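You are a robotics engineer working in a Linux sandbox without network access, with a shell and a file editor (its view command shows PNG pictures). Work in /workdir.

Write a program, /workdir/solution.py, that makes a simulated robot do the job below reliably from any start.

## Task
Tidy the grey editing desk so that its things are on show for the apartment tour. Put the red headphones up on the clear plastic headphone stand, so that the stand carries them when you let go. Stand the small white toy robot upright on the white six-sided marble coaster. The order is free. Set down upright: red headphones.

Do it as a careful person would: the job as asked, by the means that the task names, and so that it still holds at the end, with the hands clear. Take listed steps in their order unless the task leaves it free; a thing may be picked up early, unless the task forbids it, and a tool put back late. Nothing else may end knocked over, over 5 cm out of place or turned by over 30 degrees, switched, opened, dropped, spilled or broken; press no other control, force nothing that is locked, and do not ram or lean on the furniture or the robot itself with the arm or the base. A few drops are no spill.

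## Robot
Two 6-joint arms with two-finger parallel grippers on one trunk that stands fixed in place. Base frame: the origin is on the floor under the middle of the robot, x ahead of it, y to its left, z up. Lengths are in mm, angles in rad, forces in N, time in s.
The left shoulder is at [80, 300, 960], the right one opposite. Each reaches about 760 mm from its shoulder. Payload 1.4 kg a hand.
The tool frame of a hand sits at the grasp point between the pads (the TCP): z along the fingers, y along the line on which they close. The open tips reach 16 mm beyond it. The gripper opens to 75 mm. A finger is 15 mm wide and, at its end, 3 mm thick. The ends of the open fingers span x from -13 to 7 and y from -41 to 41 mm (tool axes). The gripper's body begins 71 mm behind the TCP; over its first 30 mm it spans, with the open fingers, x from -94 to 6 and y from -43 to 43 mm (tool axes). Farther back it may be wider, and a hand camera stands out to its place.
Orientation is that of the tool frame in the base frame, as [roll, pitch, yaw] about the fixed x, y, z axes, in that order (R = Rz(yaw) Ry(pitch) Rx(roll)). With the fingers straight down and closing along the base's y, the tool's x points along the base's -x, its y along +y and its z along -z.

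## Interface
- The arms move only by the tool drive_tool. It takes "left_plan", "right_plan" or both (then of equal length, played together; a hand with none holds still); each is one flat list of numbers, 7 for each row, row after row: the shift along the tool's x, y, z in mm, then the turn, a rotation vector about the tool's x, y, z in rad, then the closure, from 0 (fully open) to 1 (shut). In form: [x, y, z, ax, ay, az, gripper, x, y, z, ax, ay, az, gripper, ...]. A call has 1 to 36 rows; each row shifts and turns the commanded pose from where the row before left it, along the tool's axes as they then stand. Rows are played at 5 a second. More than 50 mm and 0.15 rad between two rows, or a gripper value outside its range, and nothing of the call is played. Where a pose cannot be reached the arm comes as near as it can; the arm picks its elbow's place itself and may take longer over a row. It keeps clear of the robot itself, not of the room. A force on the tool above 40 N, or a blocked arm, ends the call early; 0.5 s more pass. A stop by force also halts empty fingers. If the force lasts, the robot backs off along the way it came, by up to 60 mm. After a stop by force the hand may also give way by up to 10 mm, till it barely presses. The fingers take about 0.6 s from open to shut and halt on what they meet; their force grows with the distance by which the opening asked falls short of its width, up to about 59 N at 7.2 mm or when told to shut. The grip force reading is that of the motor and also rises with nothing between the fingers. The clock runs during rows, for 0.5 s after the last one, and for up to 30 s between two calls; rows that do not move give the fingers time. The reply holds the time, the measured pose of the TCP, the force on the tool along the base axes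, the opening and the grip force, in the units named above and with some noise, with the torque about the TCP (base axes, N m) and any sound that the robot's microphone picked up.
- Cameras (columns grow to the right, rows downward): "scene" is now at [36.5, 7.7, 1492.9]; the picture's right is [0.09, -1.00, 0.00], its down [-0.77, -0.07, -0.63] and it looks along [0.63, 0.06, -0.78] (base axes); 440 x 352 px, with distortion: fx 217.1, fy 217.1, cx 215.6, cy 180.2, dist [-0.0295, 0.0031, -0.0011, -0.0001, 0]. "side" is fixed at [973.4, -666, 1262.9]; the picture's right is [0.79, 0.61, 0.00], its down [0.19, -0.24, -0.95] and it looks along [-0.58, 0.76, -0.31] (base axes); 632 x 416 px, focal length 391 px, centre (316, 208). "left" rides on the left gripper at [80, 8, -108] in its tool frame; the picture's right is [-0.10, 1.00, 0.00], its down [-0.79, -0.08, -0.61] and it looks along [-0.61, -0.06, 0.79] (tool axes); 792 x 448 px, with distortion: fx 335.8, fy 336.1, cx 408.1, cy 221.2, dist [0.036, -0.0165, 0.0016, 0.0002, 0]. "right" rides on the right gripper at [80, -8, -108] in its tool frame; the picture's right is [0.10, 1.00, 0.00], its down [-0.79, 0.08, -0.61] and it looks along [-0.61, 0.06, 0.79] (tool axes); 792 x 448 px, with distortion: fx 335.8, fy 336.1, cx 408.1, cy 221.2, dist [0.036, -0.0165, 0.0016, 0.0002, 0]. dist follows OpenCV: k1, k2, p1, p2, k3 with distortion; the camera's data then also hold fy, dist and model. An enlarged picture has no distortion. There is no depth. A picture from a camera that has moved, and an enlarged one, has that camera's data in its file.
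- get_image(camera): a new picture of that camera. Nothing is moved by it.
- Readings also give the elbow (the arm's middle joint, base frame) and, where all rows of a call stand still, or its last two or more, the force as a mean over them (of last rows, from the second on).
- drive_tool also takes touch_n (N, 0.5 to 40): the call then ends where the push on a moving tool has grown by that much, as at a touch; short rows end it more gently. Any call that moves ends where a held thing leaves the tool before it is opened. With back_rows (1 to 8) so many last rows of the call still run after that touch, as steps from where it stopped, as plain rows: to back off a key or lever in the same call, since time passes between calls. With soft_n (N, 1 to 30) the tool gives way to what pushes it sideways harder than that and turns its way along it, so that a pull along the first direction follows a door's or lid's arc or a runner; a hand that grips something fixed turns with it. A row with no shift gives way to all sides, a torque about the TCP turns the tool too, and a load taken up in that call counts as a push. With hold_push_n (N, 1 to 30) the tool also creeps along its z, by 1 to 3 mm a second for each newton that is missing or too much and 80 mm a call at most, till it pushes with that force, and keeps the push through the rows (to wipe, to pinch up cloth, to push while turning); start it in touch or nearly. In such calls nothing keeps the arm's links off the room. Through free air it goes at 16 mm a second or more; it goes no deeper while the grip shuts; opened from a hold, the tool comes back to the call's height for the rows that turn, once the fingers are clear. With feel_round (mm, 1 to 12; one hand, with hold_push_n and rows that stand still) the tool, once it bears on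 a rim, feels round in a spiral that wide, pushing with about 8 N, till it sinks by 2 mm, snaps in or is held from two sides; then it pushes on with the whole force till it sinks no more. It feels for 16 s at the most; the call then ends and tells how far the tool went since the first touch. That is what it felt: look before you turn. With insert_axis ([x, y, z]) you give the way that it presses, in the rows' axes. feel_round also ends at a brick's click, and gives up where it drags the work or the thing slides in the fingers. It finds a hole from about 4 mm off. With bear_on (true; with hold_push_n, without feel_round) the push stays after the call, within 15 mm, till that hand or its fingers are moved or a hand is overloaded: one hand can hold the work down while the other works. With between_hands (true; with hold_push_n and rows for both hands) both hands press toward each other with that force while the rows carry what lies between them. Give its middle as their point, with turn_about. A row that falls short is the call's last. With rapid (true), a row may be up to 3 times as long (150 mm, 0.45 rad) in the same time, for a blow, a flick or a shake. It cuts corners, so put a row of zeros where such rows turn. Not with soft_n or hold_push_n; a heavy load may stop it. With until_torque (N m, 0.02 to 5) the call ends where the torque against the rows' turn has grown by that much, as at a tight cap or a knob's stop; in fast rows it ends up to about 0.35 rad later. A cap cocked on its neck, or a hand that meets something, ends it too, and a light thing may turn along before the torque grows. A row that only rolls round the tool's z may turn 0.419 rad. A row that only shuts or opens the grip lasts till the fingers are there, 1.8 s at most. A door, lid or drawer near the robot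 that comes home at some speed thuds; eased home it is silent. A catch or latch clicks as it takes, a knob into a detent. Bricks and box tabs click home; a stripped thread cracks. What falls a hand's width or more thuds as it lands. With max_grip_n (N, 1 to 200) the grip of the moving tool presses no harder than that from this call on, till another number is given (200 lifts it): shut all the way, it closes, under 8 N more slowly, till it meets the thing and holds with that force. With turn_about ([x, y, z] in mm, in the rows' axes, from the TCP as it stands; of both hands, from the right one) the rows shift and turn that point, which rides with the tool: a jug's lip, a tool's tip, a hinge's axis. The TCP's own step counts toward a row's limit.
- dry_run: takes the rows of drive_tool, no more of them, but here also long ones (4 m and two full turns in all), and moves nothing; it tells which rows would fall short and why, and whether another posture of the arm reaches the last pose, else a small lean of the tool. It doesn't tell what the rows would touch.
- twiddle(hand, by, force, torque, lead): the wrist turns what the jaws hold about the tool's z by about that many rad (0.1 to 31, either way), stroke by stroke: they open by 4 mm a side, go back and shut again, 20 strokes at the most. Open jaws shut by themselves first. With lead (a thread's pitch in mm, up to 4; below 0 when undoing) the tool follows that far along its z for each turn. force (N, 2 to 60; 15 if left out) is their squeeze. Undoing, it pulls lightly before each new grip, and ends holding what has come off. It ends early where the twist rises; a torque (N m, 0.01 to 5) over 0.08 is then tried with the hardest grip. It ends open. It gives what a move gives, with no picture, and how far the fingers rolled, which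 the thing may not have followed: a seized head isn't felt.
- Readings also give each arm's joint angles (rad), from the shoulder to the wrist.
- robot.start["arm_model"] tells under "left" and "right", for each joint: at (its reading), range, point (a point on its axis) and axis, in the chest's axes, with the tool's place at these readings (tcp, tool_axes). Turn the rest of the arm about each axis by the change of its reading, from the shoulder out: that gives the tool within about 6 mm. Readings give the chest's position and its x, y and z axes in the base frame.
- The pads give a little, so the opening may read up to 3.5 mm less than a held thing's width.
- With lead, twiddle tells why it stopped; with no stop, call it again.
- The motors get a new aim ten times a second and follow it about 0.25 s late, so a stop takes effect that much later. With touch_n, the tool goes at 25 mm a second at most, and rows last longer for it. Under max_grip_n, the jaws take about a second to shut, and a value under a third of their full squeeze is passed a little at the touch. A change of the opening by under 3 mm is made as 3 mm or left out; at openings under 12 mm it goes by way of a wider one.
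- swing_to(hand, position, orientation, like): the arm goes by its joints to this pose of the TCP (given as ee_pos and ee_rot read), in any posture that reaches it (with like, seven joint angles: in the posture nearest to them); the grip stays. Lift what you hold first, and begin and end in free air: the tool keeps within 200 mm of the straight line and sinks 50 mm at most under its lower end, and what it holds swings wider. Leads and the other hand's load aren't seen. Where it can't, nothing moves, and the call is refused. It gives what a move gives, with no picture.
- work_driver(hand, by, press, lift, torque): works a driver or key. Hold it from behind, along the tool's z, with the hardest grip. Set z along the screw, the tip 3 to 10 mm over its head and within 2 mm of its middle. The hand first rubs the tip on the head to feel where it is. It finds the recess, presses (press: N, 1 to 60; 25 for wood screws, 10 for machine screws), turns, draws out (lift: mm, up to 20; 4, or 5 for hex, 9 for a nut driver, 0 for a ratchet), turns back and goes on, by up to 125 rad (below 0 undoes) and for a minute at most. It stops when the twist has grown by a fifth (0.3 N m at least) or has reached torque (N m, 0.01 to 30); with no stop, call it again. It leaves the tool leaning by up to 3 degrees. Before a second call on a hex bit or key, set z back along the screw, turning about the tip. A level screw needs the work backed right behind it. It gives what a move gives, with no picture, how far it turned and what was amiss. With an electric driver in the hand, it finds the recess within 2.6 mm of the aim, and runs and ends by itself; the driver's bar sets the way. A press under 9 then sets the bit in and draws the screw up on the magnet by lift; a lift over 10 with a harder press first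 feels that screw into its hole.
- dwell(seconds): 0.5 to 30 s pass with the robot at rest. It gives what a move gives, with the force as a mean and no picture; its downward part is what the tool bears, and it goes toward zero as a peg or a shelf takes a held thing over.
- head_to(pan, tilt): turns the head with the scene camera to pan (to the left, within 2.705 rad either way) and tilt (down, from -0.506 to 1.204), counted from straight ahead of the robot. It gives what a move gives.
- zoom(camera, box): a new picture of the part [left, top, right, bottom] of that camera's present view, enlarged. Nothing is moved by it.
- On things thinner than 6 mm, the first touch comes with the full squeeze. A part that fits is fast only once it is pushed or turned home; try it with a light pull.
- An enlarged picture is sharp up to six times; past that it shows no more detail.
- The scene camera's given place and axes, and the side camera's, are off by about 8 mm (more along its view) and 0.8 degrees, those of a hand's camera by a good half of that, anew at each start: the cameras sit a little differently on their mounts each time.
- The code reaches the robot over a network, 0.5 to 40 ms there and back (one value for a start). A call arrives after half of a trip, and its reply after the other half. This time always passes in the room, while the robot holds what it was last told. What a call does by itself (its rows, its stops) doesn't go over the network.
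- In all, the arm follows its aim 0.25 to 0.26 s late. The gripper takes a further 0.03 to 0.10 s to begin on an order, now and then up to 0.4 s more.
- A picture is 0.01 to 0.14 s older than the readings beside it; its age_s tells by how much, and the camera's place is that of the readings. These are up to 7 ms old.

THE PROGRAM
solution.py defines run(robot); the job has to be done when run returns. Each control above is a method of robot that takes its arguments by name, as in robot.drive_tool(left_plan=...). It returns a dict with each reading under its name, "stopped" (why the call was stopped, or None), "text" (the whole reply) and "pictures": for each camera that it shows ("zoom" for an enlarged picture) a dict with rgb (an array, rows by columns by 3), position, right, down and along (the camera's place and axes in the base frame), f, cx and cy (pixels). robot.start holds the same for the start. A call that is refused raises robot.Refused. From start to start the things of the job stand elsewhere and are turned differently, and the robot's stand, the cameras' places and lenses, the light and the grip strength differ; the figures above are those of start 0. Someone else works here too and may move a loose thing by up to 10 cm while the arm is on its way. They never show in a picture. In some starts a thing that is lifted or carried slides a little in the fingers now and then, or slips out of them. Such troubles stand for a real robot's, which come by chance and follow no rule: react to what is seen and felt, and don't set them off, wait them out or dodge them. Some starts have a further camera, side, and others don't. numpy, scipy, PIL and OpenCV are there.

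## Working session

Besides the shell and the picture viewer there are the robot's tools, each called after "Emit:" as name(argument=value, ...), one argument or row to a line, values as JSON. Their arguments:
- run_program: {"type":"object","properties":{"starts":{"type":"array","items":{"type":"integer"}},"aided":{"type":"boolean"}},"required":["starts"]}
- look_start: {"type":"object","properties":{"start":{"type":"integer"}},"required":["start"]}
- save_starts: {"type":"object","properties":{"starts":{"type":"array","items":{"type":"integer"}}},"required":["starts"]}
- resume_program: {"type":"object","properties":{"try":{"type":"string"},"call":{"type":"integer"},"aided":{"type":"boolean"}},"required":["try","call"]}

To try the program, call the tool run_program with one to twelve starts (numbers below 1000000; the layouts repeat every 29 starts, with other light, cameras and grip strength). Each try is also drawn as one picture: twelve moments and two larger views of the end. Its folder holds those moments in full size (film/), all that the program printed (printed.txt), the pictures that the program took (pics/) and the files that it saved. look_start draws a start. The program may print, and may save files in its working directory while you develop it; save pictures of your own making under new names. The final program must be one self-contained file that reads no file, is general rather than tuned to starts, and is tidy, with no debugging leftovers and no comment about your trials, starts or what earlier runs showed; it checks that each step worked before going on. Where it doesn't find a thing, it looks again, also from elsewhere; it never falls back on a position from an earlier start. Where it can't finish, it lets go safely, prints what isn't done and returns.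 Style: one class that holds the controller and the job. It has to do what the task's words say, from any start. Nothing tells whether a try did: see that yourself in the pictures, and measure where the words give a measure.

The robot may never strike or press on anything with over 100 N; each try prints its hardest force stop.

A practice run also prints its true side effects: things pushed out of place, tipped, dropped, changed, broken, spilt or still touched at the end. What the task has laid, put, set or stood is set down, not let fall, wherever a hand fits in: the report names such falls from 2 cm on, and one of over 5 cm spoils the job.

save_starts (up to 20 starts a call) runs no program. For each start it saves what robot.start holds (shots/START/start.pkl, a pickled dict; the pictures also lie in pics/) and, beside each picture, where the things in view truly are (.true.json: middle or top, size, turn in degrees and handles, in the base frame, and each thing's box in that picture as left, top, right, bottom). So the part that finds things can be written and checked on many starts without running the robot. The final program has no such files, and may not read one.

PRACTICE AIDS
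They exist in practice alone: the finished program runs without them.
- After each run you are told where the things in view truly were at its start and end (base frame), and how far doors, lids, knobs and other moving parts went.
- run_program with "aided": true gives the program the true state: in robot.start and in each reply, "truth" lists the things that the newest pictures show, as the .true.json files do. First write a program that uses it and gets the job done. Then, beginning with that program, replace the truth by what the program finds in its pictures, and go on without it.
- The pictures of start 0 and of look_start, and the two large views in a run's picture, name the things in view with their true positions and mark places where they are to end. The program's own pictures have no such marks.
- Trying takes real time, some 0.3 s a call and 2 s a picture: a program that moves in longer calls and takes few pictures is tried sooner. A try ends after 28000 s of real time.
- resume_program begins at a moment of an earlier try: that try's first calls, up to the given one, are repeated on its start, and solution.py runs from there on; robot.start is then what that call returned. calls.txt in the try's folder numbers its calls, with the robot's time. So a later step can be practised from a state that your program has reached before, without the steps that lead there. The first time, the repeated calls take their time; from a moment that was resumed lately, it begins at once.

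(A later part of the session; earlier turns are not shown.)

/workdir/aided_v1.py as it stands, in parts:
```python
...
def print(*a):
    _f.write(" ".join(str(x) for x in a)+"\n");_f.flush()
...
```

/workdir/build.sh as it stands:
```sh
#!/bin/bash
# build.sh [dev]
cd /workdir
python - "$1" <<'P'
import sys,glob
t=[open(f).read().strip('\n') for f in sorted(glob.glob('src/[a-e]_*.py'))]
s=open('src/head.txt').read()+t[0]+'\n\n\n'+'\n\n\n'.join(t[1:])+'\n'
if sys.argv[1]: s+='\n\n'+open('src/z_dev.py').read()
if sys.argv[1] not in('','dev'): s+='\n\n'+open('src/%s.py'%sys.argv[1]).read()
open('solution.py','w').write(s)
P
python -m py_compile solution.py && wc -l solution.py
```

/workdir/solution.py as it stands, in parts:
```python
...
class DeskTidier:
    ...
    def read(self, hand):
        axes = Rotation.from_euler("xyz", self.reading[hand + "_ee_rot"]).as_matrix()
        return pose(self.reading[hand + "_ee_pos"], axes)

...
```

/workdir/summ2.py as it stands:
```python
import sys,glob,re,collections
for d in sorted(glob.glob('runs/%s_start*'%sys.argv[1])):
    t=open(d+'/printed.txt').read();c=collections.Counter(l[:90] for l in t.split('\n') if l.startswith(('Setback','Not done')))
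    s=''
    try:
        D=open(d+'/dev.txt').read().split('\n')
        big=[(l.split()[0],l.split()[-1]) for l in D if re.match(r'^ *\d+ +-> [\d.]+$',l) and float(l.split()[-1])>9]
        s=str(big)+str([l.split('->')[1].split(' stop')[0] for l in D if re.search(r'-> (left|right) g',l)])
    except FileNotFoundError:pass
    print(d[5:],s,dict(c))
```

View /workdir/runs/024_start0/film.png

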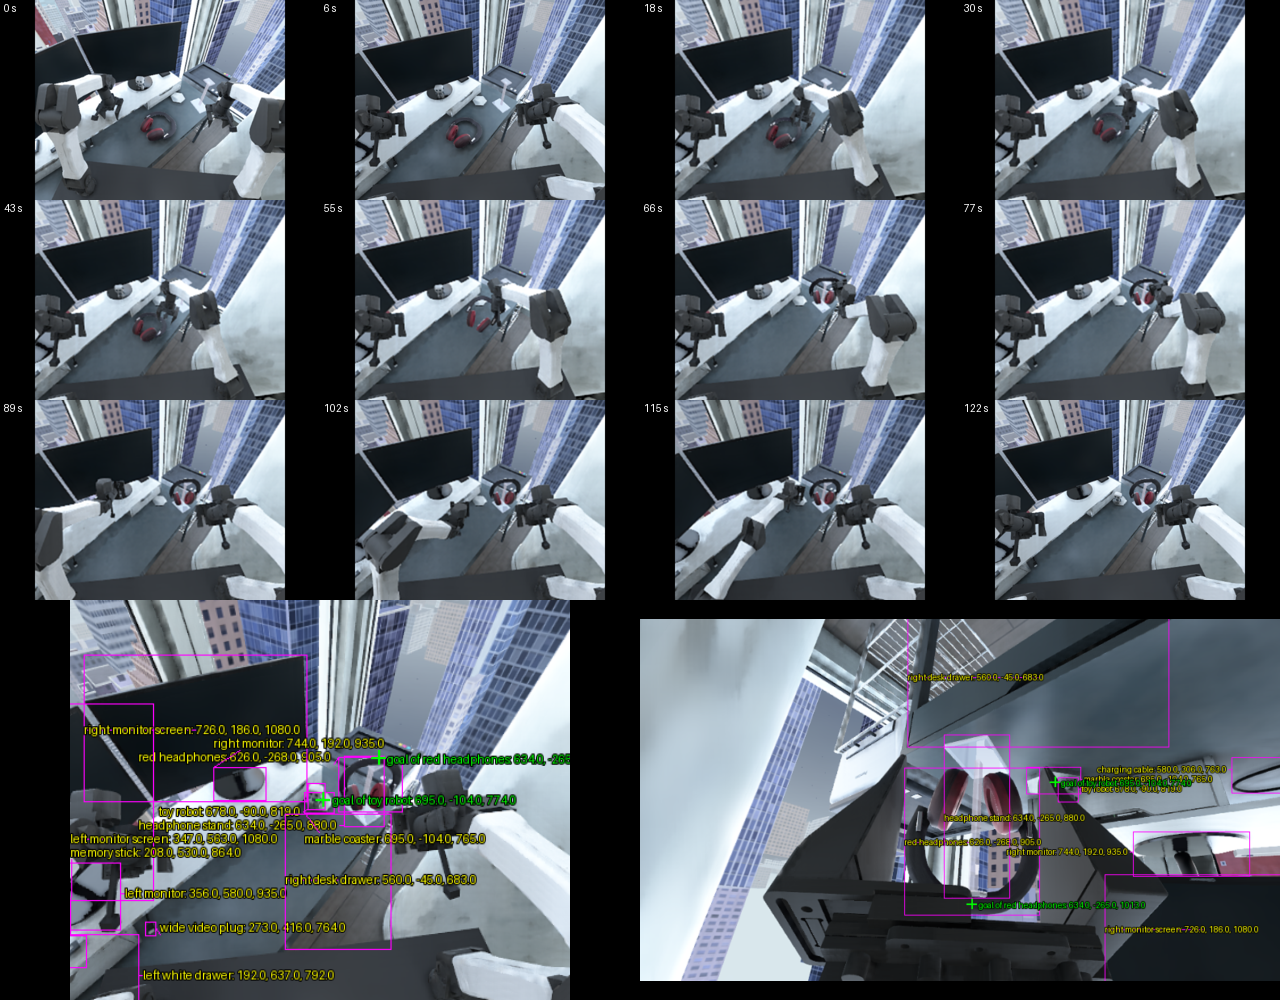

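```bash
cd /workdir && cat d.sh && cat src/z_dev.py && wc -l runs/024_start0/dev.txt && ./d.sh 024_start0 1 60 170
```

```text
#!/bin/bash
# d.sh run from to
awk -v a=${2:-0} -v b=${3:-9999} '$1>=a && $1<=b' runs/$1/dev.txt | grep -v '^ *[0-9]* *\(confirm\|watch\|is_on_base\|locate\|clear_hands\)' | grep -v -- '-> True \(stand\|coaster\)' | sed 's/  */ /g; s/\[ /[/g' | cut -c1-${4:-200}
# ======== development only
import pickle, time, traceback
np.set_printoptions(precision=1, suppress=True, linewidth=220)
_f = open("dev.txt", "w"); _log = []; _truth = {}; _depth = [0]
_N = {'red headphones': 'headphones', 'headphone stand': 'stand', 'marble coaster': 'coaster', 'toy robot': 'toy'}
def _p(*a):
    _f.write("%3d " % len(_log) + "  " * _depth[0] + " ".join(str(x) for x in a) + "\n"); _f.flush()
def _s(T):
    if T is None: return "None"
    return "%s yaw %d tilt %.1f" % (T[:3, 3], heading(T[:3, 0]), tilt(T))
def _t(name):
    t = _truth.get(name)
    return "" if t is None else " TRUE %s yaw %d tilt %d" % (np.array(t['centre']), t['yaw'], t['tilt'])
_call = DeskTidier.call
def call(self, control, **k):
    r = _call(self, control, **k)
    _log.append((control, k, {a: b for a, b in r.items() if a != 'pictures'}, list(r.get('pictures', {}))))
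    for t in r.get('truth', []):
        if t['name'] in _N: _truth[_N[t['name']]] = t
    extra = [l for l in r['text'].split('\n') if not l.startswith(('left_', 'right_', 'chest', 'head', 'time', 'truth', 'left joints', 'right joints'))]
    if control == 'drive_tool':
        h = 'left' if 'left_plan' in k else 'right'
        _p("drive", h, len(k[h + '_plan']) // 7, "t=%.0f" % r['time_s'], self.tool(h)[:3, 3], "F", r[h + '_ft_force'], "gap", r[h + '_finger_gap'],
           ("load " + _s(self.load()) + _t(self.held)) if self.held else "", ("!!! %s" % extra) if extra else "")
    return r
DeskTidier.call = call
_search = search
def search(shape, view, guesses, *a, **k):
    t = time.process_time(); T, s = _search(shape, view, guesses, *a, **k)
    name = next((n for n in SHAPES if SHAPES[n] is shape), 'room' if shape is FURNITURE else 'fingers')
    _p("search", name, len(guesses), "%.2f" % s, _s(T), _t(name), "%.1fs" % (time.process_time() - t))
    return T, s
def _wrap(name, after=None):
    f = getattr(DeskTidier, name)
    def g(self, *a, **k):
        _p(name, *[x for x in a if isinstance(x, (str, int, float, bool))]); _depth[0] += 1
        try: r = f(self, *a, **k)
        except RuntimeError as e:
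            _depth[0] -= 1; _p("XX", name, e); raise
        _depth[0] -= 1
        if after: _p("->", after(self, r, *a))
        return r
    setattr(DeskTidier, name, g)
for _n in "look_for_base survey pick come_down draw_clear lower let_go hang set_down put_aside clear_hands locate travel give_up".split(): _wrap(_n)
_wrap("confirm", lambda s, r, name, *a: "%s %s %s%s" % (r, name, _s(s.things.get(name)), _t(name)))
_wrap("sight", lambda s, r, h, name, *a: "%s bias %s lean %s mount %.2f" % (_s(s.things[name]), s.bias, np.degrees(Rotation.from_matrix(s.lean[h][:3, :3]).as_rotvec()), s.mounts[h][1]))
_wrap("plan", lambda s, r, name: "%s g%d stop %s" % (r[0], [i for i, x in enumerate(GRASPS[name] + ROUGH_GRASPS[name]) if x[1] is r[1]][0], _s(r[3] and r[3][-1])))
_wrap("carry", lambda s, r, *a: _s(r[0]) + " > " + _s(r[-1]))
_wrap("watch", lambda s, r: "%.1f" % r)
_wrap("is_on_base", lambda s, r, name, T: "%s off %s" % (r, (apply(T, CROWN) - CROWN - HUNG * Z if name == "headphones" else T[:3, 3] - STOOD * Z) - s.things[BASES[name]][:3, 3]))
def run(robot):
    t = time.process_time()
    try: DeskTidier(robot).work()
    except Exception:
        _p(traceback.format_exc()); print(traceback.format_exc()[-600:])
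    finally:
        pickle.dump(_log, open('log.pkl', 'wb')); print("calls", len(_log), "cpu %.0f" % (time.process_time() - t))
312 runs/024_start0/dev.txt
 1 drive left 9 t=2 [331.4 329.1 979.4] F [2.2, -1.2, 0.4] gap 75.1 
 2 drive right 9 t=5 [334.8 -296.4 971. ] F [3.2, -0.6, 2.3] gap 75.1 
 4 search room 25 0.76 [-5. 4.8 -1.1] yaw -44 tilt 0.3 1.2s
 5 search stand 54 0.88 [629.8 -254.5 879.9] yaw 29 tilt 0.3 TRUE [634. -265. 880.] yaw -151 tilt 0 0.8s
 7 search coaster 18 0.96 [688.6 -93. 765.3] yaw 21 tilt 0.5 TRUE [695. -104. 765.] yaw 142 tilt 0 0.4s
 9 search headphones 180 0.76 [419.4 36.5 794.5] yaw 44 tilt 101.4 TRUE [425. 28. 794.] yaw 45 tilt 101 2.4s
 10 -> True headphones [419.1 36.6 796.1] yaw 45 tilt 101.1 TRUE [425. 28. 794.] yaw 45 tilt 101
 11 search toy 72 0.79 [668.4 182.2 916.6] yaw -94 tilt 0.8 TRUE [674. 172. 917.] yaw -93 tilt 0 0.8s
 12 search toy 24 0.78 [669.5 182.8 915.5] yaw -92 tilt 1.7 TRUE [674. 172. 917.] yaw -93 tilt 0 0.3s
 12 -> True toy [669.4 182.8 915.5] yaw -92 tilt 1.7 TRUE [674. 172. 917.] yaw -93 tilt 0
 12 -> False off [-146.2 225.7 -220.9]
 12 plan headphones
 12 -> right g0 stop None
 12 pick headphones right 30
 12 travel right
 13 drive right 11 t=15 [384.4 -63.6 921. ] F [-7.6, -4.8, -2.8] gap 75.1 
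 14 sight right headphones 66 70
 15 search fingers 4 0.69 [-0.5 4. 5.1] yaw 0 tilt 0.1 0.1s
 15 search headphones 65 0.67 [424.9 32. 795.7] yaw 45 tilt 100.5 TRUE [425. 28. 794.] yaw 45 tilt 101 1.2s
 15 -> [419.1 36.6 795. ] yaw 45 tilt 101.0 bias [-3.7 5.1 0.4] lean [0.7 0.8 0.2] mount 0.69
 16 drive right 7 t=18 [403.4 -61.5 858.9] F [-4.4, -1.1, 1.0] gap 75.1 
 16 sight right headphones 15 15
 17 search fingers 4 0.67 [-0.1 4.1 5.4] yaw 0 tilt 0.1 0.1s
 17 search headphones 15 0.61 [420.9 34.7 794.6] yaw 45 tilt 100.7 TRUE [425. 28. 794.] yaw 45 tilt 101 0.7s
 17 -> [419.1 36.6 795. ] yaw 45 tilt 101.0 bias [-5.2 6.8 0.6] lean [0.7 1.1 0.2] mount 0.69
 18 drive right 4 t=20 [397.9 -63.2 825.2] F [-0.2, 0.6, 1.8] gap 75.1 
 18 sight right headphones 12 10
 19 search fingers 4 0.66 [0.1 4.1 5.5] yaw 0 tilt 0.1 0.1s
 19 search headphones 15 0.55 [418.7 36. 795. ] yaw 45 tilt 101.1 TRUE [425. 28. 794.] yaw 45 tilt 101 0.7s
 19 -> [419.1 36.6 795. ] yaw 45 tilt 101.0 bias [-4.9 7.3 0.7] lean [0.6 1. 0.2] mount 0.69
 20 drive right 4 t=23 [392.7 -58.1 784.7] F [0.7, -0.8, 2.8] gap 75.1 
 21 drive right 4 t=24 [391.4 -55.8 783.4] F [-0.7, -0.5, 1.3] gap 30.6 
 21 draw_clear
 22 drive right 4 t=26 [384.3 -65.1 793.1] F [0.7, 1.5, -4.8] gap 30.6 load [412.6 27.6 799.1] yaw 44 tilt 100.5 TRUE [422. 17. 796.] yaw 41 tilt 100 
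 23 drive right 3 t=27 [395. -61.6 810.5] F [6.8, 2.7, -5.2] gap 30.6 load [423.2 30.9 819.2] yaw 44 tilt 99.7 TRUE [431. 21. 816.] yaw 41 tilt 99 
 23 carry
 24 search headphones 17 0.78 [425.5 29.6 817.2] yaw 41 tilt 100.1 TRUE [431. 21. 816.] yaw 41 tilt 99 0.5s
 24 -> 7.9
 24 come_down
 25 drive right 9 t=30 [446.9 -109.2 853.5] F [-0.6, -0.4, 0.0] gap 0.0 load [465.4 -14.9 860.6] yaw 48 tilt 83.5 TRUE [462. -9. 794.] yaw 47 tilt 101 !!! ['stopped in ro
 25 XX carry the headphones slipped out of the fingers
 25 survey headphones
 26 drive right 7 t=31 [434.4 -113. 919.2] F [-0.3, -0.7, -2.8] gap 0.0 
 26 travel right
 27 drive right 9 t=34 [331.6 -287. 970.6] F [3.4, 1.4, 2.6] gap 74.5 
 30 search headphones 180 0.77 [457.1 -0.1 794.6] yaw 47 tilt 101.3 TRUE [462. -9. 794.] yaw 47 tilt 101 2.3s
 31 -> True headphones [456.8 -0.1 795.8] yaw 47 tilt 101.3 TRUE [462. -9. 794.] yaw 47 tilt 101
 32 search toy 24 0.78 [669.4 182.8 915.5] yaw -92 tilt 1.7 TRUE [674. 172. 917.] yaw -93 tilt 0 0.3s
 32 -> True toy [669.4 182.7 915.6] yaw -92 tilt 1.7 TRUE [674. 172. 917.] yaw -93 tilt 0
 32 -> False off [-106. 191.6 -221.5]
 32 plan headphones
 32 -> right g0 stop None
 32 pick headphones right 30
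 32 travel right
 33 drive right 10 t=39 [426.4 -102.2 923. ] F [-10.7, -3.3, -2.5] gap 74.5 
 34 sight right headphones 66 70
 35 search fingers 4 0.66 [-0.2 4.6 5.2] yaw 0 tilt 0.1 0.1s
 35 search headphones 65 0.68 [455.7 1.7 794.6] yaw 47 tilt 101.2 TRUE [462. -9. 794.] yaw 47 tilt 101 1.2s
 35 -> [456.8 -0.1 795. ] yaw 47 tilt 101.0 bias [-4.4 5.5 0.8] lean [0.5 0.7 0.1] mount 0.69
 36 drive right 7 t=43 [443. -102.1 854.2] F [-11.0, -2.7, -1.7] gap 74.5 
 36 sight right headphones 15 15
 37 search fingers 4 0.65 [-0. 4. 5.5] yaw 0 tilt 0.0 0.1s
 37 search headphones 15 0.60 [457.7 -3.4 794.2] yaw 47 tilt 100.8 TRUE [462. -9. 794.] yaw 47 tilt 101 0.8s
 37 -> [456.8 -0.1 795. ] yaw 47 tilt 101.0 bias [-5.1 8.7 1.4] lean [0.4 0.9 0.1] mount 0.69
 38 drive right 3 t=45 [440.9 -97. 823.7] F [-1.2, -0.3, 2.1] gap 74.5 
 38 sight right headphones 12 10
 39 search fingers 4 0.64 [-0.3 4.1 5.5] yaw 0 tilt 0.1 0.1s
 39 search headphones 15 0.53 [456.2 2.1 795. ] yaw 47 tilt 100.8 TRUE [462. -9. 794.] yaw 47 tilt 101 0.7s
 39 -> [456.8 -0.1 795. ] yaw 47 tilt 101.0 bias [-4.4 6.5 1.3] lean [0.4 1.1 0.1] mount 0.69
 40 drive right 4 t=47 [435.1 -95. 789.7] F [-0.1, -1.2, 0.5] gap 74.5 
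 41 drive right 1 t=48 [432.6 -95.1 785.3] F [-1.2, -1.5, 1.6] gap 74.5 
 42 drive right 4 t=49 [431.4 -94.5 783.5] F [-5.2, -1.2, 2.0] gap 30.9 
 42 draw_clear
 43 drive right 4 t=50 [427. -102.3 793.4] F [6.8, 2.7, -5.7] gap 30.9 load [453.1 -7.6 800. ] yaw 46 tilt 100.4 TRUE [461. -18. 796.] yaw 44 tilt 100 
 44 drive right 3 t=52 [435.2 -99.1 811.9] F [2.2, 0.3, -5.2] gap 30.9 load [461. -4.5 820.6] yaw 47 tilt 99.6 TRUE [468. -15. 817.] yaw 44 tilt 99 
 44 carry
 45 search headphones 17 0.77 [463.5 -6.1 817.4] yaw 43 tilt 99.7 TRUE [468. -15. 817.] yaw 44 tilt 99 0.5s
 45 search stand 18 0.64 [629.2 -254.3 879.8] yaw 29 tilt 0.3 TRUE [634. -265. 880.] yaw -151 tilt 0 0.1s
 45 search stand 0 0.00 None TRUE [634. -265. 880.] yaw -151 tilt 0 0.0s
 45 -> 7.7
 45 come_down
 46 drive right 9 t=55 [484.9 -183.3 878.2] F [5.6, 2.3, -2.4] gap 30.9 load [496.7 -87.1 868.9] yaw 55 tilt 66.7 TRUE [496. -94. 865.] yaw 57 tilt 67 
 47 search headphones 17 0.73 [493.8 -84.7 864. ] yaw 56 tilt 65.2 TRUE [496. -94. 865.] yaw 57 tilt 67 0.4s
 47 search stand 18 0.00 [638.2 -257.4 880. ] yaw 29 tilt 0.0 TRUE [634. -265. 880.] yaw -151 tilt 0 0.1s
 47 search stand 0 0.00 None TRUE [634. -265. 880.] yaw -151 tilt 0 0.0s
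 47 -> False stand [629.2 -254.4 879.8] yaw 29 tilt 0.2 TRUE [634. -265. 880.] yaw -151 tilt 0
 47 -> 2.8
 48 drive right 8 t=58 [512.5 -259.3 925.5] F [8.6, 4.6, -2.9] gap 30.9 load [514.9 -166.4 889.7] yaw 70 tilt 33.9 TRUE [516. -173. 886.] yaw 72 tilt 35 
 49 search headphones 17 0.75 [512.8 -162.7 887.4] yaw 71 tilt 35.2 TRUE [516. -173. 886.] yaw 72 tilt 35 0.4s
 49 -> 2.8
 50 drive right 8 t=60 [520.9 -320.8 980. ] F [1.8, 1.3, 1.0] gap 30.9 load [530.9 -234.3 923.6] yaw 83 tilt 1.3 TRUE [536. -242. 920.] yaw 84 tilt 1 
 51 search headphones 17 0.75 [531.9 -232.2 921. ] yaw 84 tilt 1.3 TRUE [536. -242. 920.] yaw 84 tilt 1 0.4s
 51 -> 2.6
 51 -> [525. -241.6 932.8] yaw 82 tilt 0.0 > [629.2 -254.4 904.8] yaw 82 tilt 0.0
 51 hang
 52 drive right 4 t=62 [544.1 -334.4 990.4] F [-6.0, -0.2, -2.3] gap 30.9 load [557.6 -246.4 930.9] yaw 83 tilt 0.2 TRUE [561. -256. 930.] yaw 84 tilt 0 
 53 search headphones 17 0.75 [556.8 -245.8 930.6] yaw 83 tilt 0.2 TRUE [561. -256. 930.] yaw 84 tilt 0 0.5s
 53 -> 1.1
 54 drive right 4 t=64 [571.4 -338.3 991.8] F [-6.1, 0.7, -1.6] gap 30.9 load [585.2 -250.1 931.8] yaw 83 tilt 0.4 TRUE [590. -260. 931.] yaw 83 tilt 0 
 55 search headphones 17 0.74 [584.5 -249.5 932.3] yaw 83 tilt 0.4 TRUE [590. -260. 931.] yaw 83 tilt 0 0.5s
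 55 -> 0.6
 56 drive right 3 t=66 [594.6 -340.1 990.3] F [-8.3, 0.1, -1.0] gap 30.9 load [607.5 -251.1 931.1] yaw 82 tilt 0.1 TRUE [613. -262. 929.] yaw 83 tilt 0 
 57 search headphones 17 0.75 [607.5 -251.1 930.8] yaw 82 tilt 0.2 TRUE [613. -262. 929.] yaw 83 tilt 0 0.5s
 57 -> 0.9
 58 drive right 2 t=67 [604.6 -343.2 990.4] F [-7.1, 1.6, -0.9] gap 30.9 load [617.8 -254.4 930.8] yaw 82 tilt 0.3 TRUE [623. -265. 929.] yaw 83 tilt 0 
 59 search headphones 17 0.75 [618.4 -254.7 930.3] yaw 82 tilt 0.2 TRUE [623. -265. 929.] yaw 83 tilt 0 0.5s
 59 -> 0.5
 60 drive right 2 t=69 [613.7 -344. 992.2] F [-4.6, 0.9, -1.9] gap 30.9 load [627. -255.4 932. ] yaw 82 tilt 0.3 TRUE [632. -266. 931.] yaw 83 tilt 0 
```

```bash
cd /workdir && ./d.sh 024_start0 78 120 190 | grep -v "search fingers"; python summ2.py 024
```

```text
 79 -> True headphones [620.4 -256.3 907. ] yaw 88 tilt 1.7 TRUE [626. -268. 905.] yaw 89 tilt 2
 80 search toy 24 0.77 [669.4 182.7 915.5] yaw -92 tilt 1.7 TRUE [674. 172. 917.] yaw -93 tilt 0 0.3s
 80 -> True toy [669.4 182.7 915.6] yaw -92 tilt 1.6 TRUE [674. 172. 917.] yaw -93 tilt 0
 80 -> False off [-20.9 275.6 97.7]
 80 plan toy
 80 -> left g2 stop None
 80 pick toy left 53
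 80 travel left
 81 drive left 11 t=86 [533.6 193.6 958.6] F [-2.8, 2.7, 0.0] gap 75.1 
 82 sight left toy 66 70
 83 search toy 130 0.76 [668.8 174.2 936.4] yaw -93 tilt 3.2 TRUE [674. 172. 917.] yaw -93 tilt 0 1.2s
 83 -> [669.4 182.7 917. ] yaw -93 tilt 0.0 bias [-2.7 14.3 -11. ] lean [-0.6 2.8 1.3] mount 0.72
 84 drive left 7 t=89 [600.6 183.3 972. ] F [-4.9, 1.8, -0.2] gap 75.1 
 84 sight left toy 15 15
 85 search toy 30 0.75 [668. 186.1 917.5] yaw -92 tilt 0.7 TRUE [674. 172. 917.] yaw -93 tilt 0 0.5s
 85 -> [669.4 182.7 917. ] yaw -92 tilt 0.0 bias [-1.9 11. -12.3] lean [-0.6 2.2 1.3] mount 0.72
 86 drive left 3 t=91 [630.4 184.1 961. ] F [-6.5, 1.4, -0.1] gap 75.1 
 86 sight left toy 12 10
 87 search toy 30 0.75 [668.7 182.8 916.8] yaw -93 tilt 0.6 TRUE [674. 172. 917.] yaw -93 tilt 0 0.5s
 87 -> [669.4 182.7 917. ] yaw -93 tilt 0.0 bias [-0.8 10.9 -11.7] lean [-0.5 2.7 1.2] mount 0.72
 88 drive left 4 t=93 [664.8 182.7 945.5] F [-11.2, 3.5, 0.2] gap 75.1 
 89 drive left 4 t=95 [665.3 182.8 945.7] F [-3.3, 1.9, 0.3] gap 52.7 
 89 draw_clear
 90 drive left 4 t=96 [655.9 185.5 948.7] F [0.5, 0.1, -3.3] gap 52.7 load [658.5 185.8 919.8] yaw -93 tilt 3.0 TRUE [663. 175. 918.] yaw -93 tilt 3 
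 91 drive left 4 t=98 [656.1 184.7 974.8] F [-0.2, 0.3, -4.6] gap 52.7 load [659.8 184.7 946. ] yaw -93 tilt 0.8 TRUE [664. 174. 944.] yaw -93 tilt 1 
 91 carry
 93 search toy 17 0.69 [659.9 184.8 945.9] yaw -92 tilt 0.2 TRUE [664. 174. 944.] yaw -93 tilt 1 0.3s
 93 -> 2.5
 93 come_down
 94 drive left 16 t=102 [510.9 36.2 894.2] F [1.5, -0.1, 2.5] gap 51.7 load [516. 36.1 865.5] yaw -93 tilt 2.7 TRUE [519. 33. 860.] yaw -92 tilt 8 
 95 drive left 5 t=104 [586.8 -22.1 887.3] F [-5.6, 4.3, 2.1] gap 51.7 load [591.1 -23. 858.4] yaw -106 tilt 1.4 TRUE [592. -28. 851.] yaw -105 tilt 6 
 97 search toy 17 0.62 [586.7 -21.1 852.1] yaw -104 tilt 3.9 TRUE [592. -28. 851.] yaw -105 tilt 6 0.4s
 97 -> 7.5
 98 drive left 6 t=106 [677. -82.8 881.2] F [-15.3, 9.5, -0.9] gap 51.7 load [676.2 -81.5 846.1] yaw -118 tilt 2.4 TRUE [679. -88. 838.] yaw -119 tilt 3 
100 search toy 17 0.61 [674.9 -80.7 845.6] yaw -118 tilt 4.7 TRUE [679. -88. 838.] yaw -119 tilt 3 0.3s
100 -> 1.6
100 -> [676.6 -84.4 857.9] yaw -120 tilt 0.0 > [676.6 -84.4 817.9] yaw -120 tilt 0.0
100 set_down
101 drive left 2 t=107 [682.9 -87.9 889.6] F [-13.2, 7.9, 0.7] gap 51.7 load [680.9 -86.4 853.6] yaw -119 tilt 2.0 TRUE [678. -89. 831.] yaw -120 tilt 1 
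102 drive left 3 t=108 [679.7 -84.9 863. ] F [2.0, -1.8, 1.0] gap 51.7 load [675.8 -82.7 827.2] yaw -119 tilt 1.3 TRUE [677. -88. 825.] yaw -120 tilt 1 
103 drive left 2 t=109 [680. -85.5 858.2] F [12.1, -8.3, -2.1] gap 51.7 load [676.4 -83.5 822.4] yaw -119 tilt 0.7 TRUE [678. -89. 819.] yaw -120 tilt 0 
104 drive left 2 t=110 [678.4 -85.7 861. ] F [8.2, -7.0, -3.7] gap 51.7 load [674.7 -83.7 825.2] yaw -120 tilt 0.9 TRUE [677. -89. 821.] yaw -120 tilt 1 
106 search toy 17 0.62 [675.3 -84. 825.8] yaw -120 tilt 1.1 TRUE [677. -89. 821.] yaw -120 tilt 1 0.3s
106 -> 0.5
106 lower 817.9495399826505
107 drive left 1 t=111 [677.8 -86.1 858.4] F [9.5, -6.3, -2.4] gap 51.7 load [674.7 -84.4 823.2] yaw -120 tilt 1.0 TRUE [677. -89. 819.] yaw -120 tilt 1 
108 drive left 1 t=112 [678.7 -85.6 858.5] F [13.9, -8.8, -3.1] gap 51.7 load [675.8 -84.1 823.3] yaw -120 tilt 0.5 TRUE [678. -90. 819.] yaw -120 tilt 0 
109 drive left 4 t=113 [680.3 -85.6 857.4] F [9.3, -5.1, -0.2] gap 51.7 load [677.2 -84. 822.2] yaw -120 tilt 0.8 TRUE [678. -89. 819.] yaw -120 tilt 0 
111 search toy 17 0.62 [677.3 -84.1 822.4] yaw -120 tilt 1.1 TRUE [678. -89. 819.] yaw -120 tilt 0 0.3s
111 -> 0.3
111 -> True off [-12.4 8.6 3.7]
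111 let_go
112 drive left 4 t=115 [681.1 -85.2 854.3] F [-1.4, 0.5, 0.0] gap 74.8 
113 drive left 8 t=117 [626.6 -50. 889.7] F [7.8, -6.3, -1.6] gap 74.8 
113 survey toy
113 travel left
114 drive left 21 t=122 [332.9 339.8 966.7] F [3.9, 0.2, 2.3] gap 74.8 
117 -> True headphones [620.3 -256.2 907.1] yaw 88 tilt 1.7 TRUE [626. -268. 905.] yaw 89 tilt 2
118 search toy 24 0.76 [673.6 -78.9 817.4] yaw -119 tilt 1.4 TRUE [678. -90. 819.] yaw -120 tilt 0 0.2s
118 -> True toy [673.6 -78.9 817.4] yaw -119 tilt 1.4 TRUE [678. -90. 819.] yaw -120 tilt 0
118 -> True off [-16.3 14. -0.8]
118 -> True off [-8.1 0.1 2.6]
118 -> True off [-16.3 14. -0.8]
118 give_up
024_start0 [][' right g0', ' right g0', ' left g2'] {'Setback: the headphones slipped out of the fingers.': 1}
024_start14 [('76', '11.4')][' right g0', ' left g2'] {}
024_start20 [][' right g3', ' left g4'] {}
024_start23 [('25', '13.6')][' right g3', ' left g0'] {}
024_start27 [('24', '13.6'), ('42', '15.8'), ('86', '9.7')][' right g3', ' left g2'] {}
```

```bash
cd /workdir && ./build.sh && awk 'length>116{print FILENAME": "FNR": "length}' solution.py; python - <<'P'
import ast,re,collections
s=open('/workdir/solution.py').read()
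t=ast.parse(s)
names=[n.name for n in ast.walk(t) if isinstance(n,(ast.FunctionDef,ast.ClassDef))]
for n in t.body:
    if isinstance(n,ast.Assign):
        for x in ast.walk(n.targets[0]):
            if isinstance(x,ast.Name): names.append(x.id)
for n in names:
    if len(re.findall(r'\b'+n+r'\b',s))<2: print('unused',n)
print(re.findall(r'(?i).*\b(?:trial|start \d|run \d|debug|truth|todo|earlier)\b.*',s))
P
python -m pyflakes solution.py 2>&1 | head; cp -r src src_024
```

```text
1422 solution.py
unused run
unused __init__
[]
python3.13: No module named pyflakes
```

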